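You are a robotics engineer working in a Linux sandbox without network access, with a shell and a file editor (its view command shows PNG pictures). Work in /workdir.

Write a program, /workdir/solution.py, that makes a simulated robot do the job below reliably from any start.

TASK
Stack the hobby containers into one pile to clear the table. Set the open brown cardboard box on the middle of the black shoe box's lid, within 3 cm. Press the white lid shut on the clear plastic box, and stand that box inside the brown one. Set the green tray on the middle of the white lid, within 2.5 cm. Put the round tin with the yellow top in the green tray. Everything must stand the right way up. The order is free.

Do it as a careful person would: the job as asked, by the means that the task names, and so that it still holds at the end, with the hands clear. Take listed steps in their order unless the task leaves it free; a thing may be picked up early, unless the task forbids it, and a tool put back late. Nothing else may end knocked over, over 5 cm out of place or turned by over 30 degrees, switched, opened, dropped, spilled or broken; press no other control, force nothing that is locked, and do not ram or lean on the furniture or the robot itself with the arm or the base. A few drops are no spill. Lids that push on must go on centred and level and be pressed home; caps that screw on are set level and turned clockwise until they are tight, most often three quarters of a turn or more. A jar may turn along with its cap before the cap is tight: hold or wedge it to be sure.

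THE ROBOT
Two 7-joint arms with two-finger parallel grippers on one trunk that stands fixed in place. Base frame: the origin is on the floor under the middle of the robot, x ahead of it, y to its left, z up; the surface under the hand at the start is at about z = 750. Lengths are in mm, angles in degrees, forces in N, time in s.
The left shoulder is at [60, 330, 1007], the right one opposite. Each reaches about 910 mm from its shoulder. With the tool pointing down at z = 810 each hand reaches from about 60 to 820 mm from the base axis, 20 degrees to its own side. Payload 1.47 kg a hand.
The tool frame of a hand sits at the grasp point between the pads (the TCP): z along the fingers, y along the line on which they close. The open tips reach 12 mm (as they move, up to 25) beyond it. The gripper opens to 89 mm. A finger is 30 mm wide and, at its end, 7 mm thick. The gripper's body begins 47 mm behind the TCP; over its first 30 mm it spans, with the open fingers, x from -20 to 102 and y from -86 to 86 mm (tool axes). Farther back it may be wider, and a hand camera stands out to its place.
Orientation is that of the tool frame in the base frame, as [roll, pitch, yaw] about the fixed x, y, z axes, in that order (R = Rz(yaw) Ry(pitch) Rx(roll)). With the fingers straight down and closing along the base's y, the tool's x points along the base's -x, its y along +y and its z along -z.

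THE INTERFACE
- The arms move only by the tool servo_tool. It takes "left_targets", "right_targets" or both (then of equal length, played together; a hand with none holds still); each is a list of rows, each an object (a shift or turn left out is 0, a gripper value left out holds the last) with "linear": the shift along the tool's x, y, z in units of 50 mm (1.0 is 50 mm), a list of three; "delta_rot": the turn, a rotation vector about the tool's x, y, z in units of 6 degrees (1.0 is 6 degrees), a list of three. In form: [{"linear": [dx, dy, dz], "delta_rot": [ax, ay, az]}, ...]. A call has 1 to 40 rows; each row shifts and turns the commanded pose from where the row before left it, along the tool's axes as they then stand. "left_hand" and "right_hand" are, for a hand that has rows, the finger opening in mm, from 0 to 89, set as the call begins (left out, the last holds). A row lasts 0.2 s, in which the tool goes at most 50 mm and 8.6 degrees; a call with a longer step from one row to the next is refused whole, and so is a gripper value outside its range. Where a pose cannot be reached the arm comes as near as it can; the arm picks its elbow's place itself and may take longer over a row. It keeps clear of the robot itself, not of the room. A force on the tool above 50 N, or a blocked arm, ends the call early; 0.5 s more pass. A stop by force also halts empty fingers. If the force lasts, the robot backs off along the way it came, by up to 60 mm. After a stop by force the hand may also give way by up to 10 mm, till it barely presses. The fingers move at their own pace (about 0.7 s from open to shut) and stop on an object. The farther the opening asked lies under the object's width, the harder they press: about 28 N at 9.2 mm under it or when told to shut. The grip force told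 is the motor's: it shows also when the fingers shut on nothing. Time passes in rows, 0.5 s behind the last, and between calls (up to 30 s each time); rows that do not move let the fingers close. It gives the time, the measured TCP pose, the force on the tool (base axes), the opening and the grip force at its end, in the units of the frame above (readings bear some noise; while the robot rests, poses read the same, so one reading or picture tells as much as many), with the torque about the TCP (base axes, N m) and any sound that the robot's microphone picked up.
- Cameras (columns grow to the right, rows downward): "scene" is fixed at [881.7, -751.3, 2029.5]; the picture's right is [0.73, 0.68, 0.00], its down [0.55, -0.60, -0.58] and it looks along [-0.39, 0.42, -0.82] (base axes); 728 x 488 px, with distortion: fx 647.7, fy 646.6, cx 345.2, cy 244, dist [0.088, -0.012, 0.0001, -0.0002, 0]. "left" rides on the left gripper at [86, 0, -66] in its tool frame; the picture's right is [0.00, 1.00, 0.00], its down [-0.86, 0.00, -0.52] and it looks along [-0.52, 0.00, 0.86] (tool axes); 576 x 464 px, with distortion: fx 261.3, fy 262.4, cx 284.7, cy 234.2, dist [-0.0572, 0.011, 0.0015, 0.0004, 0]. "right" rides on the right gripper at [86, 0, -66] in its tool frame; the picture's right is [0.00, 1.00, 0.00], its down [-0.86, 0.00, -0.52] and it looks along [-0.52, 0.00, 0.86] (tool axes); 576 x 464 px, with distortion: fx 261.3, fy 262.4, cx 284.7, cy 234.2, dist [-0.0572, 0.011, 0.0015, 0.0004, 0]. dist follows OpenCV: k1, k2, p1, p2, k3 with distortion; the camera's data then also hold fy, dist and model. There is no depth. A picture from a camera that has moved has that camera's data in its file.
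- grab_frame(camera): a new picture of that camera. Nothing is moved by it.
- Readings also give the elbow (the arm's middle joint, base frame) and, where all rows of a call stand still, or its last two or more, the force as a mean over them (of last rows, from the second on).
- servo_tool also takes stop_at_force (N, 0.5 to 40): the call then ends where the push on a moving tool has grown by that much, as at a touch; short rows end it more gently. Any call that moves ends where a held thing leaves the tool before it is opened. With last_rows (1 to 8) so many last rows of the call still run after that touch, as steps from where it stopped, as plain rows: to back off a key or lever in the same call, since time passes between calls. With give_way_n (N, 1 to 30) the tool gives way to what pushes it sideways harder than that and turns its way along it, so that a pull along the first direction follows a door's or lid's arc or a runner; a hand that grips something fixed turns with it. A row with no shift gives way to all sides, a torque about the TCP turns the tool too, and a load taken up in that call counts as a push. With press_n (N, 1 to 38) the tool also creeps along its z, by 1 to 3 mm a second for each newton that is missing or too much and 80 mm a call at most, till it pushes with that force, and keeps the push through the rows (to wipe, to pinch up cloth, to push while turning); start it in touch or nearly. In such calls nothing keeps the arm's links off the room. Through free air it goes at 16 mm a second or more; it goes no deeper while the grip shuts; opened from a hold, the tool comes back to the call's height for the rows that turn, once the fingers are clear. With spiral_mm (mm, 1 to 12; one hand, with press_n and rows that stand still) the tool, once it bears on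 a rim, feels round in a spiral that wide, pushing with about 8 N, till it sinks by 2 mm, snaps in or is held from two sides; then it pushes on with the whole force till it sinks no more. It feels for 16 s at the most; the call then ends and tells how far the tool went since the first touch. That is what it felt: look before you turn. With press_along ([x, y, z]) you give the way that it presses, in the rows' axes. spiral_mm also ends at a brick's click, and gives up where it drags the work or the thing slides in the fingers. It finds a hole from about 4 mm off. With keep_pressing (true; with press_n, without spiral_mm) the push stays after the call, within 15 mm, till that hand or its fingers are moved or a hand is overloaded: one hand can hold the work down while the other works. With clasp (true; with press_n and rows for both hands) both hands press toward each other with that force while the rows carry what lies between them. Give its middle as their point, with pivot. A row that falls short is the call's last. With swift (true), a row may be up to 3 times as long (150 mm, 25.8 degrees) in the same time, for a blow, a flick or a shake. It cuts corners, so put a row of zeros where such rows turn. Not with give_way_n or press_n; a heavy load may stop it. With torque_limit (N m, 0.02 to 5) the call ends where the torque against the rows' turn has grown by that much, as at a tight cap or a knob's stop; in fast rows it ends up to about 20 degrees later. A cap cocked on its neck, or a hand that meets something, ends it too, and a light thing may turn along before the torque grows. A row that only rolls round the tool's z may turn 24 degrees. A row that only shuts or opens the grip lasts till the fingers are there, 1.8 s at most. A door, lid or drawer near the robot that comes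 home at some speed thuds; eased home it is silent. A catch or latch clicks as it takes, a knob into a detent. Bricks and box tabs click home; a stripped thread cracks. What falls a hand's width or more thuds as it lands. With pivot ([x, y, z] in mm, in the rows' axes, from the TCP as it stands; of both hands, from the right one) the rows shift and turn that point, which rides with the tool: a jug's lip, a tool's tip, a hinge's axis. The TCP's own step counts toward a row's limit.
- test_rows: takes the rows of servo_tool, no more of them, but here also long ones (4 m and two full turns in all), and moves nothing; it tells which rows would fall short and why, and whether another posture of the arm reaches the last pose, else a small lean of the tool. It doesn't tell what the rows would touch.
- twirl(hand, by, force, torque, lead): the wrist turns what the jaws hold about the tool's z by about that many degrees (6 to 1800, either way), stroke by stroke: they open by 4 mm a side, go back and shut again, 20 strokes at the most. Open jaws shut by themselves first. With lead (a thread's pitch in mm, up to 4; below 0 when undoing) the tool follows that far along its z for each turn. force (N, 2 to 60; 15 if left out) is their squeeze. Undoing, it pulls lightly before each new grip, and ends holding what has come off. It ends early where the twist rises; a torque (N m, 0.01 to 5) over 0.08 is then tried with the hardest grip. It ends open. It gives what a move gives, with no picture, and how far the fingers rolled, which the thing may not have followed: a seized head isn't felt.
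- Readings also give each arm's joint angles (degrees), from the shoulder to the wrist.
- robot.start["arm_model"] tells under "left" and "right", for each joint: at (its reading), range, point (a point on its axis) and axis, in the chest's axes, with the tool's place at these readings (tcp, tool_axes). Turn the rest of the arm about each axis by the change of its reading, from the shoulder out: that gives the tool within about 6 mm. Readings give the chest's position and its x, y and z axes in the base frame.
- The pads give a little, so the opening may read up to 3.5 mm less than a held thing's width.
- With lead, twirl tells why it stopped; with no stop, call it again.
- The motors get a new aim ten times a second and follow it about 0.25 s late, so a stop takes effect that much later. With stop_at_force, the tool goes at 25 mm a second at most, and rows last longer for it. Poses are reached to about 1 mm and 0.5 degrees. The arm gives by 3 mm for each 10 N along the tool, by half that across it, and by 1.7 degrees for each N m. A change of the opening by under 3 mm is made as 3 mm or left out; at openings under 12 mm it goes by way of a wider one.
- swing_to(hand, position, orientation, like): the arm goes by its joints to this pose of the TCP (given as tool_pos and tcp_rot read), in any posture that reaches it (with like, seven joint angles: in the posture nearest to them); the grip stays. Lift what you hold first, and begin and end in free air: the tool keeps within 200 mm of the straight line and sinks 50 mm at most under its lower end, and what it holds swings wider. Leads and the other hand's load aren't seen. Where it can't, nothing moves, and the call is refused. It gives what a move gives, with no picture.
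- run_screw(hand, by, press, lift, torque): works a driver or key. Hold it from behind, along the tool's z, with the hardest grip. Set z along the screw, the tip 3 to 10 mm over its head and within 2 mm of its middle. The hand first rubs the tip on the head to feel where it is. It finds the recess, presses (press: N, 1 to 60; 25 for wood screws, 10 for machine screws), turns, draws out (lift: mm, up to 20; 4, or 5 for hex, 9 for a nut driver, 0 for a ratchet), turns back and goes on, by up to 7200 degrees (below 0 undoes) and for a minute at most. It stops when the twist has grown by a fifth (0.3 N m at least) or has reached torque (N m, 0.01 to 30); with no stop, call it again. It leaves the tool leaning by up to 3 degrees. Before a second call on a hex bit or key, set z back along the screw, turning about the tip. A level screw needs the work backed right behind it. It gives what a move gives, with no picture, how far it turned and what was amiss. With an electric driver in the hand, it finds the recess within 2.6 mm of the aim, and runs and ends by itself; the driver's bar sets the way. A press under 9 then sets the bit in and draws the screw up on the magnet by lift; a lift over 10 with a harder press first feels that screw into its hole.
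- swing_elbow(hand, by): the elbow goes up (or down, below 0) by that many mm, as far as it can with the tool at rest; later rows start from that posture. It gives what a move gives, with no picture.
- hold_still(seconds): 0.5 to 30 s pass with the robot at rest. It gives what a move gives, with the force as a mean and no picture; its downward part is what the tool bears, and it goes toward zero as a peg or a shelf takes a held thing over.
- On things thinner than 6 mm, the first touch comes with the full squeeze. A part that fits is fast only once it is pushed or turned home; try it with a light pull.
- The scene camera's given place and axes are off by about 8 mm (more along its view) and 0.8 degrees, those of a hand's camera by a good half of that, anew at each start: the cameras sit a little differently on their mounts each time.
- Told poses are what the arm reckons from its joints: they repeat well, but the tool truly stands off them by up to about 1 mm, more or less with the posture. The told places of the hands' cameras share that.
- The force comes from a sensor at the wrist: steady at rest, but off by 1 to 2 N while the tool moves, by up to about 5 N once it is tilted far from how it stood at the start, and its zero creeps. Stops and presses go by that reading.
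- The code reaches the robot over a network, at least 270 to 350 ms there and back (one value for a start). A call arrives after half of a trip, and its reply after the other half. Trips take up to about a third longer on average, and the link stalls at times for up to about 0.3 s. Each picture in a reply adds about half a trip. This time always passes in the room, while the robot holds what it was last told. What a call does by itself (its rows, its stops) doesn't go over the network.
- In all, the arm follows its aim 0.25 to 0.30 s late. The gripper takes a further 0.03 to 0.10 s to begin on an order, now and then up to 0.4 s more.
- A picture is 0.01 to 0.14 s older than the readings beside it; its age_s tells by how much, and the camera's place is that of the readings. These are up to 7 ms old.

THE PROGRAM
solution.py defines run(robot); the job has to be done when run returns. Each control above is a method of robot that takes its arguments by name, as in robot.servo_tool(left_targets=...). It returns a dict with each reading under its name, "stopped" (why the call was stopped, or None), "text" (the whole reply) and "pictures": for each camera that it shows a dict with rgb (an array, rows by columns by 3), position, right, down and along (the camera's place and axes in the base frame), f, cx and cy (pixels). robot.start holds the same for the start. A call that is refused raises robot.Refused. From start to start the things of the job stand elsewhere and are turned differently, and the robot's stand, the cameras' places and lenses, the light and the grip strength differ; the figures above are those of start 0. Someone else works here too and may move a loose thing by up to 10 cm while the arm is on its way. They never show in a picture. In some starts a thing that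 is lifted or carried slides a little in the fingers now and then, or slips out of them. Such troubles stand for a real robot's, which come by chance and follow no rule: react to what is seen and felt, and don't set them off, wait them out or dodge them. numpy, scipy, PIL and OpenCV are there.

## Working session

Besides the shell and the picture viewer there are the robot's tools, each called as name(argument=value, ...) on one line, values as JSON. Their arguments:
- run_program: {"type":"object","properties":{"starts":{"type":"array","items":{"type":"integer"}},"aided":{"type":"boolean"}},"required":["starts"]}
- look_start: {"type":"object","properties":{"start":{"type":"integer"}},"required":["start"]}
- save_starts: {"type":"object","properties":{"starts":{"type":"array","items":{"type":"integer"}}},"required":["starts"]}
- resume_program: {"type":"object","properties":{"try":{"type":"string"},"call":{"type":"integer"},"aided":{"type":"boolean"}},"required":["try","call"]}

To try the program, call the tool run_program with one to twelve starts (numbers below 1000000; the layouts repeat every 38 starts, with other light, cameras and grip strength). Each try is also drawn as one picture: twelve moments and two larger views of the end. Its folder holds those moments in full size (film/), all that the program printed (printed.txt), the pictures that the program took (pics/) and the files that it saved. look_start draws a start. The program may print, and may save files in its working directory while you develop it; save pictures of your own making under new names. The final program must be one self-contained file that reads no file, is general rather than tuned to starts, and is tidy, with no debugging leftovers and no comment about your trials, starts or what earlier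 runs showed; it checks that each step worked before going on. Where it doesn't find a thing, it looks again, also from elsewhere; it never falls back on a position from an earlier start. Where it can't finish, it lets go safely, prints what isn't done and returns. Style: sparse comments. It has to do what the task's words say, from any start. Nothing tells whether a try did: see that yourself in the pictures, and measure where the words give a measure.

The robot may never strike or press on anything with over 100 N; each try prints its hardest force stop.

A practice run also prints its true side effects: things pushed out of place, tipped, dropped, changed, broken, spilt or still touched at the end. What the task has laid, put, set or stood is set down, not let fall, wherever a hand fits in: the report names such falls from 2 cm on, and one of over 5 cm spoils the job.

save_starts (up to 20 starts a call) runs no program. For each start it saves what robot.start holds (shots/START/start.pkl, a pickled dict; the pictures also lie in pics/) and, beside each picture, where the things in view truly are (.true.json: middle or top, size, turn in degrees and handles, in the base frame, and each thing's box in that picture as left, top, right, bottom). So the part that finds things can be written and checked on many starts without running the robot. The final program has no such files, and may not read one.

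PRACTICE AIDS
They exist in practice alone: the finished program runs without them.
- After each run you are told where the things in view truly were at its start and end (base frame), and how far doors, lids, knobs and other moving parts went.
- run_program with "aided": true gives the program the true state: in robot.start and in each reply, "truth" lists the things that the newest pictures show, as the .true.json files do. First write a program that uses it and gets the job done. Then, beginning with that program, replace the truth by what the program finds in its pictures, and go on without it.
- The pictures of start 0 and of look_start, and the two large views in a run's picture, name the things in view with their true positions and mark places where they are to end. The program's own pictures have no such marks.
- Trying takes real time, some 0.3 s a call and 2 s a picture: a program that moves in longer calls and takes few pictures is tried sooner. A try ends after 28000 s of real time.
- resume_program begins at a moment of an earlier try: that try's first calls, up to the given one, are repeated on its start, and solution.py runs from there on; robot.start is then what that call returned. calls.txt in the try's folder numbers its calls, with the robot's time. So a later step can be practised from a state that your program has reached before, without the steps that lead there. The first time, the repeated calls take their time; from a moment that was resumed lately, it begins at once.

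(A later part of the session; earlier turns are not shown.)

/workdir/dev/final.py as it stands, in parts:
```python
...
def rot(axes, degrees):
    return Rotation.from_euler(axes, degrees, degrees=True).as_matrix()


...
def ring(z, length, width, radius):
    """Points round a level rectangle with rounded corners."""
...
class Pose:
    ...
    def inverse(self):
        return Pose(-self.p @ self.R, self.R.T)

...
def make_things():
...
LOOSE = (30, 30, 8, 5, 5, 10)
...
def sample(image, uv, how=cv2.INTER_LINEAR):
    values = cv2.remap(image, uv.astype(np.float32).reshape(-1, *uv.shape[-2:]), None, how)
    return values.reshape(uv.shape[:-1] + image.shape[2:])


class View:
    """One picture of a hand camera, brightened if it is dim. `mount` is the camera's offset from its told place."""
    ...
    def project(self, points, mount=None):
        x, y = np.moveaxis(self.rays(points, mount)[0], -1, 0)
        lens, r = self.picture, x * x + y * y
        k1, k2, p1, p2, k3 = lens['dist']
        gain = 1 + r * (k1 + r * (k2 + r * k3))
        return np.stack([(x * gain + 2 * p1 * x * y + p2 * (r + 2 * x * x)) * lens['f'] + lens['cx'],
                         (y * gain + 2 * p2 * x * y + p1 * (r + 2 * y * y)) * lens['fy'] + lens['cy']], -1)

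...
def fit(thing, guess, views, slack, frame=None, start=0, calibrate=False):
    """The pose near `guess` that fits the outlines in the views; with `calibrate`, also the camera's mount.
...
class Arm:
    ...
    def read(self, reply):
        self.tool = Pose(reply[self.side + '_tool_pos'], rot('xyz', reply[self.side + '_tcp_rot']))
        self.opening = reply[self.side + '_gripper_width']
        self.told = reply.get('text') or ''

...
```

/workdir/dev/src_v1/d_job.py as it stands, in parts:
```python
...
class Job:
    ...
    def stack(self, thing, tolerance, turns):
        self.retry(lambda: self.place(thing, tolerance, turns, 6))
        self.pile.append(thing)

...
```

resume_program(try="041_start22", call=376, aided=true)

```text
start 22: the program ran to its end; ended at 992 s after 82 calls; force stops 0; side effects: parts tray was dropped, not set down; picture: runs/061_start22/film.png
truly, at the start (base frame, mm): kit box middle [417.0, 432.0, 768.0], turned -73.0 degrees; box lid middle [440.0, 0.0, 852.0], turned 0.0 degrees; lidded parts box middle [428.0, -557.0, 780.0], turned 111.0 degrees; kit box top [417.0, 432.0, 751.0], turned -73.0 degrees; parts tray middle [738.0, -208.0, 758.0], turned 0.0 degrees; lid middle [510.0, -230.0, 763.0], turned -90.0 degrees; tin of beeswax middle [610.0, 200.0, 762.0], turned -90.0 degrees; parts tray top [738.0, -208.0, 751.0], turned 0.0 degrees; shoe box middle [440.0, 0.0, 808.0], turned 0.0 degrees; side panel middle [735.0, 90.0, 807.0], turned 18.0 degrees; front bumper middle [643.0, -23.0, 751.0], turned -12.0 degrees; rear bumper middle [667.0, 10.0, 751.0], turned -49.0 degrees; hub disc middle [686.0, 33.0, 751.0], turned -25.0 degrees; windscreen frame middle [735.0, 118.0, 789.0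], turned 108.0 degrees; steering wheel middle [738.0, 104.0, 771.0], turned 108.0 degrees; side panel middle [730.0, 106.0, 757.0], turned 18.0 degrees
truly, at the end (base frame, mm): kit box middle [439.0, -1.0, 888.0], turned -90.0 degrees; box lid middle [439.0, -2.0, 852.0], turned 0.0 degrees; lidded parts box middle [434.0, -16.0, 902.0], turned 178.0 degrees; parts tray middle [535.0, -489.0, 758.0], turned 30.0 degrees; lid middle [434.0, -16.0, 931.0], turned 178.0 degrees; tin of beeswax middle [610.0, 200.0, 762.0], turned -90.0 degrees; parts tray top [535.0, -489.0, 751.0], turned 30.0 degrees; display base middle [655.0, -605.0, 756.0], turned -90.0 degrees; plywood sheet middle [722.0, -387.0, 751.0], turned -8.0 degrees; hub disc middle [763.0, -356.0, 751.0], turned -8.0 degrees; sanding block middle [790.0, -675.0, 765.0], turned -10.0 degrees; spoked wheel middle [704.0, -132.0, 751.0], turned 6.0 degrees; pliers middle [893.0, -413.0, 758.0], turned -78.0 degrees
```

```bash
cd /workdir && grep -E "RESULT|BACK|NOT|CRASH" $(ls -d runs/*_start22 | tail -1)/log.txt | tr -s ' ' | cut -c1-190
```

```text
 844.4 RESULT 3.5 A tilt 180 finger, moved [35.8, -4.0, 71.3]
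 868.0 RESULT 3.5 B tilt 0 finger, moved [38.3, -13.3, 86.4]
 891.5 BACK 90
 923.3 RESULT 3.5 C tilt 0 finger, moved [39.0, -13.0, 80.8]
 946.7 BACK 0
 957.7 BACK 0
 968.6 BACK 0
 979.8 BACK 0
 990.8 BACK 0
 990.8 NOT FLIPPED 0
```

```bash
cd /workdir && sed -n 1,25p dev/t12.py; cat > dev/t18.py <<'E'
import sys,glob,pickle,numpy as np
exec(open('/workdir/dev/final.py').read())
things=make_things(); tray=things[4]
def load(f):
    d=pickle.load(open(f,'rb')); return View(list(d['pictures'].values())[0],d['mount'],Pose(d['p'],d['R']),d['w']),d['truth']
def relief(tray,pose,views):
    lines=np.stack([ring(16,129-2*i,89-2*i,25-i) for i in np.linspace(5,21,9)],1)
    out=[]
    for view in views:
        if (pose.inverse()@view.told.p)[2]>50:
            uv=view.project(pose@lines)
            g=sample(view.rgb,uv)[...,1][sample(view.free,uv,cv2.INTER_NEAREST).all(1)]
            out+=list(np.ptp(g,axis=1)/g.mean(1))
    return np.percentile(out,[50,75]) if out else None
import re
rng=np.random.default_rng(0)
for log in sorted(glob.glob('/workdir/runs/*/log.txt')):
    L=open(log).read()
    for m in re.finditer(r'SEARCH (\d+) green tray .*\n(?:.*\n)?.*SURVEY green tray misses \d+ (\[.*?\]) y(\S+) t(\S+) .*true t(\d+)',L):
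        fs=[glob.glob(log[:-7]+'s%03d_*.pkl'%(int(m[1])+k)) for k in range(3)]
        if not all(fs) or float(m[4])>8: continue
        views=[load(f[0])[0] for f in fs]
        pose=fit(tray,Pose(eval(m[2]),rot('z',float(m[3]))),views,LOOSE)
        print(log[14:-8],m[1],'true',m[5],relief(tray,pose,views).round(3),relief(tray,pose+[1.5,1.5,1.5],views).round(3))
E
python dev/t18.py
```

```text
import sys; sys.path.insert(0,'/workdir/dev')
from sr import cases,extra,load,TH,glob,time,np,cv2,re,pickle,NAMES
import final as F
SH={'brown box':'box','clear box':'tub','white lid':'lid','green tray':'tray','round tin':'tin'}
def V(d,ks): return [load(glob.glob(d+'/s%03d_*'%k)[0])[0] for k in ks]
def allcases():
    for d,n,k,at,ct,tilt in [*cases(),*extra()]:
        ks=[k+i for i in (range(6) if '031' in d else (3,1,2,0,1,2))]
        yield d,n,ks[:3],ks[3:],np.array([*at[:2],860.]),np.array(ct,float),tilt
    for d in sorted(glob.glob('/workdir/runs/03[23]_*')):
        L=open(d+'/log.txt').read(); seen=[]
        S=[(int(m[1]),SH[m[2]]) for m in re.finditer(r'SEARCH (\d+) (\w+ \w+) ',L)]
        fs=sorted(glob.glob(d+'/s*.pkl'))
        for (k,n),(k2,n2) in zip(S,S[1:]):
            a,b=(pickle.load(open(fs[j],'rb')) for j in (k+1,k2+1))
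            if k2!=k+3 or abs(a['p'][2]-1170)>4 or abs(b['p'][2]-1170)<3: continue
            t={x['name']:x for x in pickle.load(open(fs[min(k2+4,len(fs)-1)],'rb'))['truth']}[NAMES[TH[n].name]]; ct=np.array(t['centre'],float)
            mid=np.mean([pickle.load(open(fs[j],'rb'))['p'] for j in (k,k+2)],0); mid[2]=860
            key=(n,*np.round(ct/25),*np.round(b['p'][:2]/60))
            if key in seen or len([s for s in seen if s[0]==n])>=5: continue
            seen.append(key); yield d,n,[k,k+1,k+2],[k2,k2+1,k2+2],mid,ct,t['tilt']
if __name__=='__main__':
  for d,n,fk,nk,mid,ct,tilt in allcases():
    if len(sys.argv)>1 and n not in sys.argv[1:]: continue
    t=TH[n]; far,near=V(d,fk),V(d,nk); out=[]; av=[]
032_start2 67 true 0 [0.359 0.629] [0.382 0.693]
033_start4 72 true 2 [0.279 0.77 ] [0.324 0.922]
033_start5 40 true 0 [0.443 0.52 ] [0.436 0.528]
033_start6 101 true 0 [0.4   0.522] [0.409 0.526]
039_start36 67 true 0 [0.344 0.625] [0.342 0.737]
040_start100 55 true 0 [0.39  0.453] [0.403 0.471]
040_start104 42 true 0 [0.303 0.681] [0.339 0.786]
040_start108 55 true 0 [0.382 0.623] [0.379 0.7  ]
041_start10 51 true 0 [0.383 0.661] [0.417 0.724]
041_start17 201 true 0 [0.339 0.566] [0.313 0.534]
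041_start22 124 true 178 [0.015 0.02 ] [0.014 0.02 ]
041_start22 134 true 178 [0.013 0.019] [0.014 0.02 ]
041_start22 144 true 178 [0.018 0.023] [0.015 0.02 ]
041_start22 152 true 178 [0.016 0.021] [0.015 0.021]
041_start22 160 true 178 [0.017 0.024] [0.017 0.026]
041_start22 168 true 178 [0.017 0.025] [0.017 0.024]
041_start22 176 true 178 [0.016 0.02 ] [0.015 0.02 ]
041_start36 119 true 0 [0.312 0.641] [0.356 0.697]
046_start1 19 true 0 [0.329 0.627] [0.325 0.766]
046_start1 27 true 0 [0.381 0.449] [0.376 0.454]
049_start1 39 true 0 [0.313 0.635] [0.344 0.78 ]
049_start1 47 true 0 [0.331 0.432] [0.333 0.421]
050_start1 4 true 0 [0.339 0.426] [0.334 0.421]
```

```bash
cd /workdir && wc -l src/*.py && cat src/d_job.py
```

```text
  351 src/a_base.py
  355 src/b_vision.py
  180 src/c_arm.py
  526 src/d_job.py
 1412 total
# ---------------------------------------------------------------- the job

class Job:
    STEPS, MISSES = 40, 7

    def __init__(self, robot):
        self.left, self.right = self.arms = Arm(robot, 'left'), Arm(robot, 'right')
        self.things = self.shoe, self.box, self.tub, self.lid, self.tray, self.tin = make_things()
        self.pile = []
        self.album = []
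        self.failures = []
        self.origin = None
        self.disturbed = False

    def work(self):
        waiting = [self.right, self.left]
        for _ in range(3):
            waiting = [arm for arm in waiting if not arm.unfold()]
        for _ in range(self.STEPS):
            try:
                self.advance()
            except Setback as setback:
                print(f'Trying again: {setback}.')
                self.album, self.disturbed = [], bool(self.pile)
                self.recover()
            if len(self.pile) == len(self.things):
                return
        raise Unfinished('too many tries')

    def advance(self):
        """Takes the step that the state of things calls for."""
        thing = self.things[len(self.pile)]
        if thing.misses >= self.MISSES:
            raise Unfinished(f'the {thing.name} cannot be gripped')
        if thing is self.shoe:
            self.prepare()
        elif thing.astray:
            self.rescue(thing)
        elif self.disturbed and not (thing.pose and thing.pose.p[2] > TABLE + 50):
            self.check_top()
        elif thing is self.lid:
            self.close_tub()
        else:
            self.place(thing, 6)
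            self.pile.append(thing)

    def use(self, arm):
        for other in self.arms:
            if other is not arm:
                other.park()
        return arm

    def nearest(self, pose):
        return min(self.arms, key=lambda arm: arm.radius(pose))

    def arm_for(self, thing):
        arm = self.left if thing in (self.shoe, self.box, self.tin) else self.right
        return self.nearest(thing.pose) if thing.pose and thing.pose.p[1] * arm.sign < -150 else arm

    def known(self):
        return [thing for thing in self.things if thing.pose]

    def crowding(self, shape, tools, thing=None, ground=None):
        """A cost for points of the hand that come too near anything but the thing, at these poses of the tool."""
        points, room = np.vstack([tool @ shape[:, :3] for tool in tools]), np.tile(shape[:, 3], len(tools))
        cost = 25 * max(0, (room + TABLE - points[:, 2]).max()) + (ground.risk(points) if ground else 0)
        for other in self.known():
            if other is not thing:
                lack = room - other.distance(points)
                cost += 25 * max(0, lack.max()) + 3 * max(0, (lack + room).max())
        return cost

    # Finding things

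    def areas(self):
        """Where a thing can lie: on the table, on the shoe box or in the brown one, and on top of the pile."""
        areas = [((600, 0, TABLE), (500, 800))]
        for base in dict.fromkeys(self.pile[1:2] + self.pile[-1:]):
            areas.append((base.pose.p + base.floor * UP, (280, 240)))
        return areas

    def spot(self, view, thing, guess=None, least=0.55):
        pose = follow(view, thing) if thing in self.pile else locate(view, thing, self.areas(), guess, least)
        if pose:
            thing.renew(pose, view)
        if pose and thing is self.lid and thing in self.pile:
            self.tub.pose = thing.pose.at_height(self.tub.pose.p[2])
        return pose is not None

    def spot_base(self, view, thing):
        """Renews the pose of the pile's top from what shows of it beside the thing."""
        view.hide(thing.pose @ thing.body, 5)
        return self.spot(view, self.pile[-1])

    def look_from(self, arm, pose):
        while self.crowding(hand(89), [pose]):
            pose = arm.reachable(pose + 15 * UP)
        self.use(arm)
        try:
            arm.travel(pose)
        except Setback:
            if not arm.cramped:
                raise
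        return arm.look()

    def inspect(self, arm, thing):
        """Looks at a thing from close by, if need be from two sides, and renews its pose; false if it isn't there."""
        for _ in range(3):
            expected = thing.pose
            poses = arm.viewpoint(thing), arm.viewpoint(thing, 90, 70)
            if not any(self.spot(self.look_from(arm, pose), thing, expected) for pose in poses):
                return False
            if np.linalg.norm(thing.pose.p - expected.p) < 45:
                break
        return True

    def overviews(self, first):
        """Pictures of the table: those at hand, then new ones from either side, then all with less demand."""
        yield from ((arm, view, 0.8) for arm, view in reversed(self.album) if arm is first)
        fresh = []
        for arm in sorted(self.arms, key=lambda arm: arm is not first):
            for pose in arm.lookouts():
                fresh.append((arm, self.look_from(arm, pose)))
                self.album = self.album[-5:] + fresh[-1:]
                yield *fresh[-1], 0.8
        yield from ((arm, view, 0.55) for arm, view in fresh)

    def find(self, thing):
        """Looks where the thing was last, then all over the table."""
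        if thing.pose and self.inspect(self.arm_for(thing), thing):
            return
        for arm, view, least in self.overviews(self.arm_for(thing)):
            if self.spot(view, thing, least=least) and self.inspect(arm, thing):
                return
        raise Unfinished(f'the {thing.name} is not to be seen')

    def sight(self, thing):
        """Renews the pose of a loose thing, which is astray if it doesn't stand where it was last."""
        if not thing.pose:
            self.find(thing)
        elif not self.inspect(self.arm_for(thing), thing):
            raise thing.setback('is not where it was', missed=True)

    def calibrate(self, arm, thing):
        """Finds how the camera sits on the hand, from pictures of one thing taken with the hand turned about."""
        self.find(thing)
        views = []
        for turn, farther in ((0, 0), (-110, 0), (0, 170), (110, 0)):
            view = self.look_from(arm, arm.viewpoint(thing, turn, farther))
            if self.spot(view, thing, thing.pose):
                views.append((view, thing.pose))
        if len(views) >= 3:
            middle = Pose(np.mean([pose.p for _, pose in views], 0), views[0][1].R).level(TABLE)
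            views = [view for view, _ in views]
            for start in (middle, middle.turned(90)):
                pose, arm.mount[:] = fit(thing, start, views, FLAT, calibrate=True)
                if min(view.match(thing, pose) for view in views) > 0.55:
                    thing.pose = pose
                    return
        arm.mount[:] = 0
        raise Setback(f'the {arm.side} camera\'s pictures of the {thing.name} do not agree')

    def prepare(self):
        for arm, thing in ((self.right, self.tub), (self.left, self.box)):
            if not arm.mount.any():
                self.calibrate(arm, thing)
        # From one side alone, an edge of the shoe box may be lost against the robot's dark stand.
        shoe = self.shoe
        self.find(shoe)
        arm = self.arm_for(shoe)
        views = [shoe.view] + [self.look_from(arm, arm.viewpoint(shoe, turn)) for turn in (-90, 90)]
        guesses = [locate(view, shoe, self.areas(), shoe.pose) or shoe.pose for view in views]
        shoe.pose = max((fit(shoe, guess.level(TABLE), views, FLAT) for guess in guesses),
                        key=lambda pose: sum(view.match(shoe, pose) for view in views))
        self.pile.append(shoe)

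    # Picking up and setting down

    def grasp_cost(self, thing, grasp, tools, ground):
        shape, tool = hand(grasp.opening), tools[0]
        body = shape[FINGER_POINTS:]
        failed = sum(np.linalg.norm(tool.p - old.p) + tool.angle_to(old) < 35 for old in self.failures)
        return (grasp.cost + 120 * failed + self.crowding(shape, tools, thing, ground)
                + 25 * max(0, (body[:, 3] - thing.distance(tool @ body[:, :3])).max()))

    def plan(self, thing):
        """The easiest arm and grasp, and the turn about the vertical that the thing gets on the pile."""
        base, ground = self.pile[-1], Ground([thing.view], self.known())
        lengthwise = (self.shoe if base is self.box else base).pose.yaw
        options = []
        for grasp in thing.grasps:
            tool = thing.pose @ grasp.pose
            cost = self.grasp_cost(thing, grasp, [tool], ground)
            for arm, turn in product(self.arms, thing.turns):
                yaw = lengthwise + turn - heading(grasp.pose.R)
                there = Pose(base.pose.p + base.floor * UP, rot('z', yaw)) @ grasp.pose
                options.append((cost + arm.effort(tool) + arm.effort(there), arm, grasp, yaw - base.pose.yaw))
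        return min(options, key=lambda option: option[0])[1:]

    def confirm(self, arm, thing, within):
        """Looks again on the way in and follows small changes."""
        before = thing.pose
        if not self.spot(arm.look(), thing, before):
            raise thing.setback('is no longer where it was seen', missed=True)
        if thing.pose.apart(before) > within or abs(wrap(thing.pose.yaw - before.yaw)) > 8:
            raise Setback(f'the {thing.name} has been moved')

    def take(self, arm, thing, grasp):
        """Closes in gently along the fingers, and grips."""
        tool = thing.pose @ grasp.pose
        self.failures.append(tool)
        arm.grasp = grasp
        arm.move(tool.back((tool.p - arm.tool.p) @ tool.R[:, 2]), step=10)
        goal = tool.back(9 * grasp.shallow)
        if arm.feel(goal, 3, step=4) and np.linalg.norm(arm.tool.p - goal.p) > 4:
            raise thing.setback('is not free to be gripped', missed=True)
        if grasp.shallow and arm.feel(tool.back(-7), 2):
            arm.servo(STILL * 4, grasp.squeeze, press_n=3)
        else:
            arm.grip(grasp.squeeze)
        if not grasp.gauge[0] <= arm.opening <= grasp.gauge[1]:
            raise thing.setback('is not between the fingers', missed=True)
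        if not thing.astray:
            held = track(arm.look(), thing, thing.pose, arm.tool, GRASPED)
            if not held:
                raise thing.setback('is not held as it should be', missed=True)
            thing.pose = held
        self.failures.clear()
        arm.load, arm.held, self.origin, thing.misses = thing, arm.tool.inverse() @ thing.pose, arm.tool, 0

    def pick(self, arm, thing, grasp):
        self.use(arm).travel((thing.pose @ grasp.pose).back(thing.sight), grasp.opening)
        self.confirm(arm, thing, 20)
        tips = (grasp.pose @ [0, 0, fingertip(grasp.opening)])[2]
        arm.move((thing.pose @ grasp.pose).back((thing.height + 16 - tips) / -grasp.pose.R[2, 2]), step=30)
        self.confirm(arm, thing, 10)
        self.take(arm, thing, grasp)

    def carry(self, arm, end):
        lifted = arm.reachable(arm.tool.at_height(max(end.p[2], arm.tool.p[2] + 55)))
        arm.move(arm.tool + 12 * UP, step=4)
        arm.move(lifted, step=25)
        arm.move(end, step=30)

    def put(self, arm, thing, turn, shift):
        """Carries the thing over the pile, corrects for how it lies in the hand by then, and sets it down."""
        base = self.pile[-1]
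        wall = base.height - base.floor

        def goal():
            seat = base.pose.level(base.pose.p[2] + base.floor).turned(turn)
            return Pose(seat @ shift, seat.R)

        hover = goal() @ arm.held.inverse() + (wall + 45) * UP
        if thing is self.lid:
            # Held off to the side, the lid leaves the clear box in sight.
            hover = hover + hover.R[:, 1] * np.sign(arm.held.p[1]) * 85 + 10 * UP
        self.carry(arm, arm.reachable(hover))
        view = arm.look()
        thing.pose = track(view, thing, arm.tool @ arm.held, arm.tool, SLID) or arm.tool @ arm.held
        self.spot_base(view, thing)
        arm.held = arm.tool.inverse() @ thing.pose
        tool = goal() @ arm.held.inverse()
        arm.move(tool.at_height(arm.tool.p[2]), step=12)
        arm.feel(tool + (wall + 20) * UP, 4, step=5)
        touched = arm.feel(tool + -12 * UP, 1 if thing is self.lid else 2)
        if touched and arm.tool.p[2] > tool.p[2] + 5:
            touched = arm.feel(tool + -12 * UP, 2)
        if not touched or arm.tool.p[2] - tool.p[2] > (wall - 4 if wall > 5 else 18):
            raise Setback(f'the {thing.name} did not come to rest on the {base.name}')
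        arm.let_go(thing.height + 20)
        thing.pose, thing.placed = goal(), True

    def recover(self):
        """Sets a load back where it was taken, and gets the hands up and out of the way."""
        for arm in self.arms:
            if arm.load:
                arm.load.astray = True
                with suppress(Setback):
                    self.carry(arm, arm.reachable(self.origin.at_height(max(arm.tool.p[2] + 55, self.origin.p[2]))))
                    arm.move(self.origin + 80 * UP, step=25)
                with suppress(Setback):
                    if arm.load:
                        arm.feel(arm.tool.at_height(TABLE), 2, step=3)
            with suppress(Setback):
                if arm.grasp or arm.tool.p[2] < SAFE_Z:
                    arm.let_go(75)

    def place(self, thing, tilt):
        """Moves the thing until it is seen to sit on top of the pile."""
        self.sight(thing)
        if thing.placed and self.sits(thing, tilt):
            return
        if thing is self.lid and thing.pose.R[2, 0] > 0:
            thing.pose = thing.pose.turned(180)
        arm, grasp, turn = self.plan(thing)
        # The lid fits too closely to be aimed home. It is laid on overhanging the near side and the end
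        # with the long tab (on which it stood raised), and is then nudged in.
        shift = [-3.5, 4 * np.sign(grasp.pose.p[1]), 0] if thing is self.lid else [0, 0, 0]
        self.pick(arm, thing, grasp)
        self.put(arm, thing, turn, shift)
        self.disturbed = False
        self.sight(thing)
        if thing is not self.lid:
            self.spot_base(thing.view, thing)
        if not (self.sits(thing, tilt) and self.top_in_place()):
            raise thing.setback(f'does not sit right on the {self.pile[-1].name}')

    def sits(self, thing, tilt, tolerance=None):
        base = self.pile[-1]
        return (thing.pose.apart(base.pose) < (tolerance or thing.tolerance) and thing.pose.tilt < tilt
                and abs(thing.pose.p[2] - base.pose.p[2] - base.floor) < 3 + tilt)

    def top_in_place(self):
        top = self.pile[-1]
        return top is self.shoe or top.pose.apart(self.pile[-2].pose) < 1.4 * top.tolerance

    def check_top(self):
        """Looks whether the top of the pile is still in its place; if not, it has to be placed anew."""
        top = self.pile[-1]
        if top in (self.shoe, self.lid):
            self.find(top)
        elif not (self.inspect(self.arm_for(top), top) and self.top_in_place()):
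            raise self.pile.pop().setback('has been pushed out of its place')
        self.disturbed = False

    # Fallen things

    def search_from(self, arm, poses, thing):
        """Pictures to search a thing in. The lid is blanked out where it might pass for the clear box."""
        views = [self.look_from(arm, pose) for pose in poses]
        if thing is self.tub and any(self.spot(view, self.lid, least=0.8) for view in views):
            for view in views:
                view.hide(self.lid.pose @ self.lid.body, 5)
        return views

    def sightings(self, thing):
        """Scores and poses for a thing, with the near and far views: round its last place, then all over."""
        regions = [(thing.pose.p, 330), (self.pile[-1].pose.p, 170)]
        regions += [((x, y), 250) for y, x in product((-450, 450, 0), (430, 720))]
        examined = []
        for (x, y, *_), spread in regions:
            middle = Pose([x, y, TABLE + 110])
            far = self.search_from(self.nearest(middle), self.nearest(middle).round_about(middle), thing)
            for _ in range(2):
                score, thing.pose = search(thing, far, middle.p, (spread, spread, 120), examined)
                if score < (0.55 if thing.shiny else 0.4):
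                    break
                examined.append(thing.middle)
                arm = self.nearest(thing.pose)
                poses = [arm.viewpoint(thing, turn, 30) for turn in (110, 0, -110)]
                near = self.search_from(arm, [pose.at_height(max(pose.p[2], 1010)) for pose in poses], thing)
                score, pose = search(thing, near, thing.middle, 35)
                yield score - 0.04 * sum(tool.apart(pose) < 60 for tool in self.failures), pose, near, far

    def survey(self, thing):
        """Finds a thing that may lie any way up. Gives the views that show it and its surroundings."""
        score = 0
        for count, sighting in enumerate(self.sightings(thing)):
            if sighting[0] > score:
                score, pose, near, far = sighting
            if score > max(0.6, 0.76 - 0.04 * count):
                break
        if score < 0.5:
            raise Unfinished(f'the {thing.name} is not to be seen')
        thing.pose = self.right_way_up(thing, pose, near)
        self.spot_base(near[1], thing)
        return near + far

    def right_way_up(self, thing, pose, views):
        """Chooses between a pose and its like-looking flip."""
        if thing is not self.tub and pose.tilt > 90:
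            pose = pose.flipped(thing.height)
        if thing is self.tin:
            flipped = yellowness(thing, pose.flipped(thing.height), views) > yellowness(thing, pose, views)
        else:
            pose = fit(thing, pose, views, LOOSE)
            # A grasp that has just failed speaks against what the tabs seem to show.
            flipped = thing is self.lid and shows_tabs(thing, pose, views) != len(self.failures) % 2
        return pose.flipped(thing.height) if flipped else pose

    def stands_ready(self, thing):
        """Whether the thing can be taken to its place from where it lies."""
        on_table = thing.pose.tilt < 8 and (thing.pose @ thing.body)[:, 2].min() < TABLE + 8
        on_pile = thing in (self.box, self.tub, self.tray) and self.sits(thing, 4, 150) and self.top_in_place()
        return (on_table or on_pile) and thing.misses < 2

    def rescue_options(self, thing, ground):
        """Arms, grasps and tool poses for setting the thing down nearer to upright, the most promising first."""
        picks = []
        for grasp in thing.rescues:
            tool = thing.pose @ grasp.pose
            landing = tool.lean < 82 and thing.landing(grasp)
            if landing:
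                way = [tool, tool.back(35), tool.back(75), tool.back(75) + 50 * UP, tool + 40 * UP]
                cost = self.grasp_cost(thing, grasp, way, ground) + tool.lean + landing.tilt
                cost += 100 * (landing.tilt > 80) + 100 * (landing.tilt > 100)
                if grasp.shallow and tool.p[2] > TABLE + 100:
                    cost += tool.apart(self.pile[-1].pose)
                picks += [(cost + arm.effort(tool), arm, grasp, landing) for arm in self.arms]
        clearings = {arm: list(ground.clearings(arm)) for arm in self.arms}
        options = []
        for cost, arm, grasp, landing in sorted(picks, key=lambda pick: pick[0])[:24]:
            ends = []
            for (spot, room), yaw in product(clearings[arm], range(0, 360, 30)):
                end = Pose(spot * [1, 1, 0], rot('z', yaw)) @ landing @ grasp.pose
                ends.append((cost + arm.effort(end) + 0.2 * end.angle_to(thing.pose @ grasp.pose)
                             + 4 * max(0, np.linalg.norm(thing.half) + 30 - room)
                             + self.crowding(hand(grasp.release), [end, end.back(75)], thing, ground), arm, grasp, end))
            options += sorted(ends, key=lambda option: option[0])[:9:4]
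        return [option[1:] for option in sorted(options, key=lambda option: option[0])]

    def ferry(self, arm, thing, grasp, end, ground):
        """Two raised poses between which hand and load pass clear of everything, as low as may be."""
        start, load = thing.pose @ grasp.pose, grasp.pose.inverse() @ thing.body
        load = np.vstack([load, (load + np.roll(load, 1, 0)) / 2])
        shape = np.vstack([hand(grasp.opening), np.c_[load, np.full(len(load), 18)]])
        for z in np.arange(max(start.p[2], end.p[2]) + 50, 1250, 25):
            a, b = (arm.reachable(pose.at_height(z)) for pose in (start, end))
            if not self.crowding(shape, [a, *arm.between(a, b, 30, 15)], thing, ground):
                break
        return a, b

    def rescue(self, thing):
        """Finds a thing that has gone astray and, if need be, stands it on a bare part of the table."""
        views = self.survey(thing)
        if self.stands_ready(thing):
            thing.astray = False
            return
        views += [self.look_from(arm, arm.lookouts()[0]) for arm in self.arms]
        ground = Ground(views, self.known())
        self.use(None)
        for arm, grasp, end in self.rescue_options(thing, ground)[:40]:
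            tool = thing.pose @ grasp.pose
            lifted, hover = self.ferry(arm, thing, grasp, end, ground)
            if arm.can_follow([*arm.route(arm.tool, tool.back(75)), tool, lifted, hover, end, end.back(75)]):
                break
        else:
            raise thing.setback('lies out of reach', missed=True)
        arm.travel(tool.back(75), grasp.opening)
        self.take(arm, thing, grasp)
        arm.move(arm.tool + 12 * UP, step=4)
        arm.move(lifted, step=15)
        arm.move(hover, end + 45 * UP, step=25)
        arm.feel(end + -25 * UP, 2, step=3)
        arm.let_go(75)

    # The lid

    def easiest(self, point, ways):
        arm, pose = min(((arm, Pose(point, down(way))) for arm, way in product(self.arms, ways)),
                        key=lambda option: option[0].effort(option[1]) + 80 * option[0].parked)
        return self.use(arm), pose

    def nudge(self, axis, side, rim):
        """Pushes one side of the loose lid inward with the back of a finger, till its skirt drops over the rim."""
        lid = self.lid.pose
        outward = side * unit(lid.yaw + 90 * axis)
        edge = lid.at_height(rim + fingertip(0) - 5).p + outward * self.lid.half[axis]
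        arm, pose = self.easiest(edge, (bearing(outward) + 90, bearing(outward) - 90))
        start = pose + 24 * outward
        arm.travel(start + 40 * UP, 0)
        if arm.feel(start, 3, step=5):
            raise Setback('a finger met something beside the lid')
        arm.feel(pose + 1 * outward, 8)
        arm.move(start, start + 40 * UP, step=15)

    def lid_level(self, arm, pose):
        """Height of the lid's middle, by touch."""
        if not arm.feel(pose + -10 * UP, 2):
            raise self.lid.setback('was not felt under the fingers')
        return arm.tool.p[2] - fingertip(0)

    def press(self, rim):
        """Presses the lid home, if it is felt to lie down on the rim; true if it is then shut."""
        arm, pose = self.easiest(self.lid.pose.at_height(rim + 4.5 + fingertip(0)).p,
                                 self.lid.pose.yaw + np.arange(0, 360, 90))
        arm.travel(pose + 35 * UP, 0)
        arm.move(pose + 14 * UP, step=12)
        loose = self.lid_level(arm, pose)
        shut = False
        if loose < rim + 7:
            shut = any(arm.press(force) for force in (20, 30, 38))
            arm.ease_off()
            arm.move(pose + 12 * UP, step=6)
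            shut |= self.lid_level(arm, pose) < min(loose - 1.2, rim + 3.6)
        arm.move(pose + 35 * UP, step=15)
        return shut

    def close_tub(self):
        self.place(self.lid, 16)
        rim = self.tub.pose.p[2] + self.tub.height
        pushed = []
        for _ in range(8):
            rise = 2 * self.lid.half * self.lid.pose.R[2, :2]
            if abs(rise).max() < 6 and self.press(rim):
                self.lid.pose = self.lid.pose.level(rim - 10.5)
                self.pile.append(self.lid)
                return self.check_top()
            sides = sorted(product((0, 1), (1, -1)), key=lambda s: s[1] * rise[s[0]] + 5 * pushed.count(s))
            pushed.append(sides[0])
            self.nudge(*sides[0], rim)
            self.sight(self.lid)
            if not self.sits(self.lid, 16, 60):
                break
            self.tub.pose = Pose(self.lid.pose.level(self.tub.pose.p[2]).p, self.tub.pose.R)
        raise self.lid.setback('has not gone down on the rim')

    def clear_hands(self):
        self.recover()
        for arm in self.arms:
            try:
                arm.park()
            except Setback:
                arm.unfold()


def run(robot):
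    job = Job(robot)
    try:
        job.work()
        print('The pile is complete.')
    except (Unfinished, robot.Refused) as reason:
        left = [thing.task for thing in job.things[1:] if thing not in job.pile]
        print(f'Stopped: {reason}. Not done: {"; ".join(left)}.')
    job.clear_hands()
```

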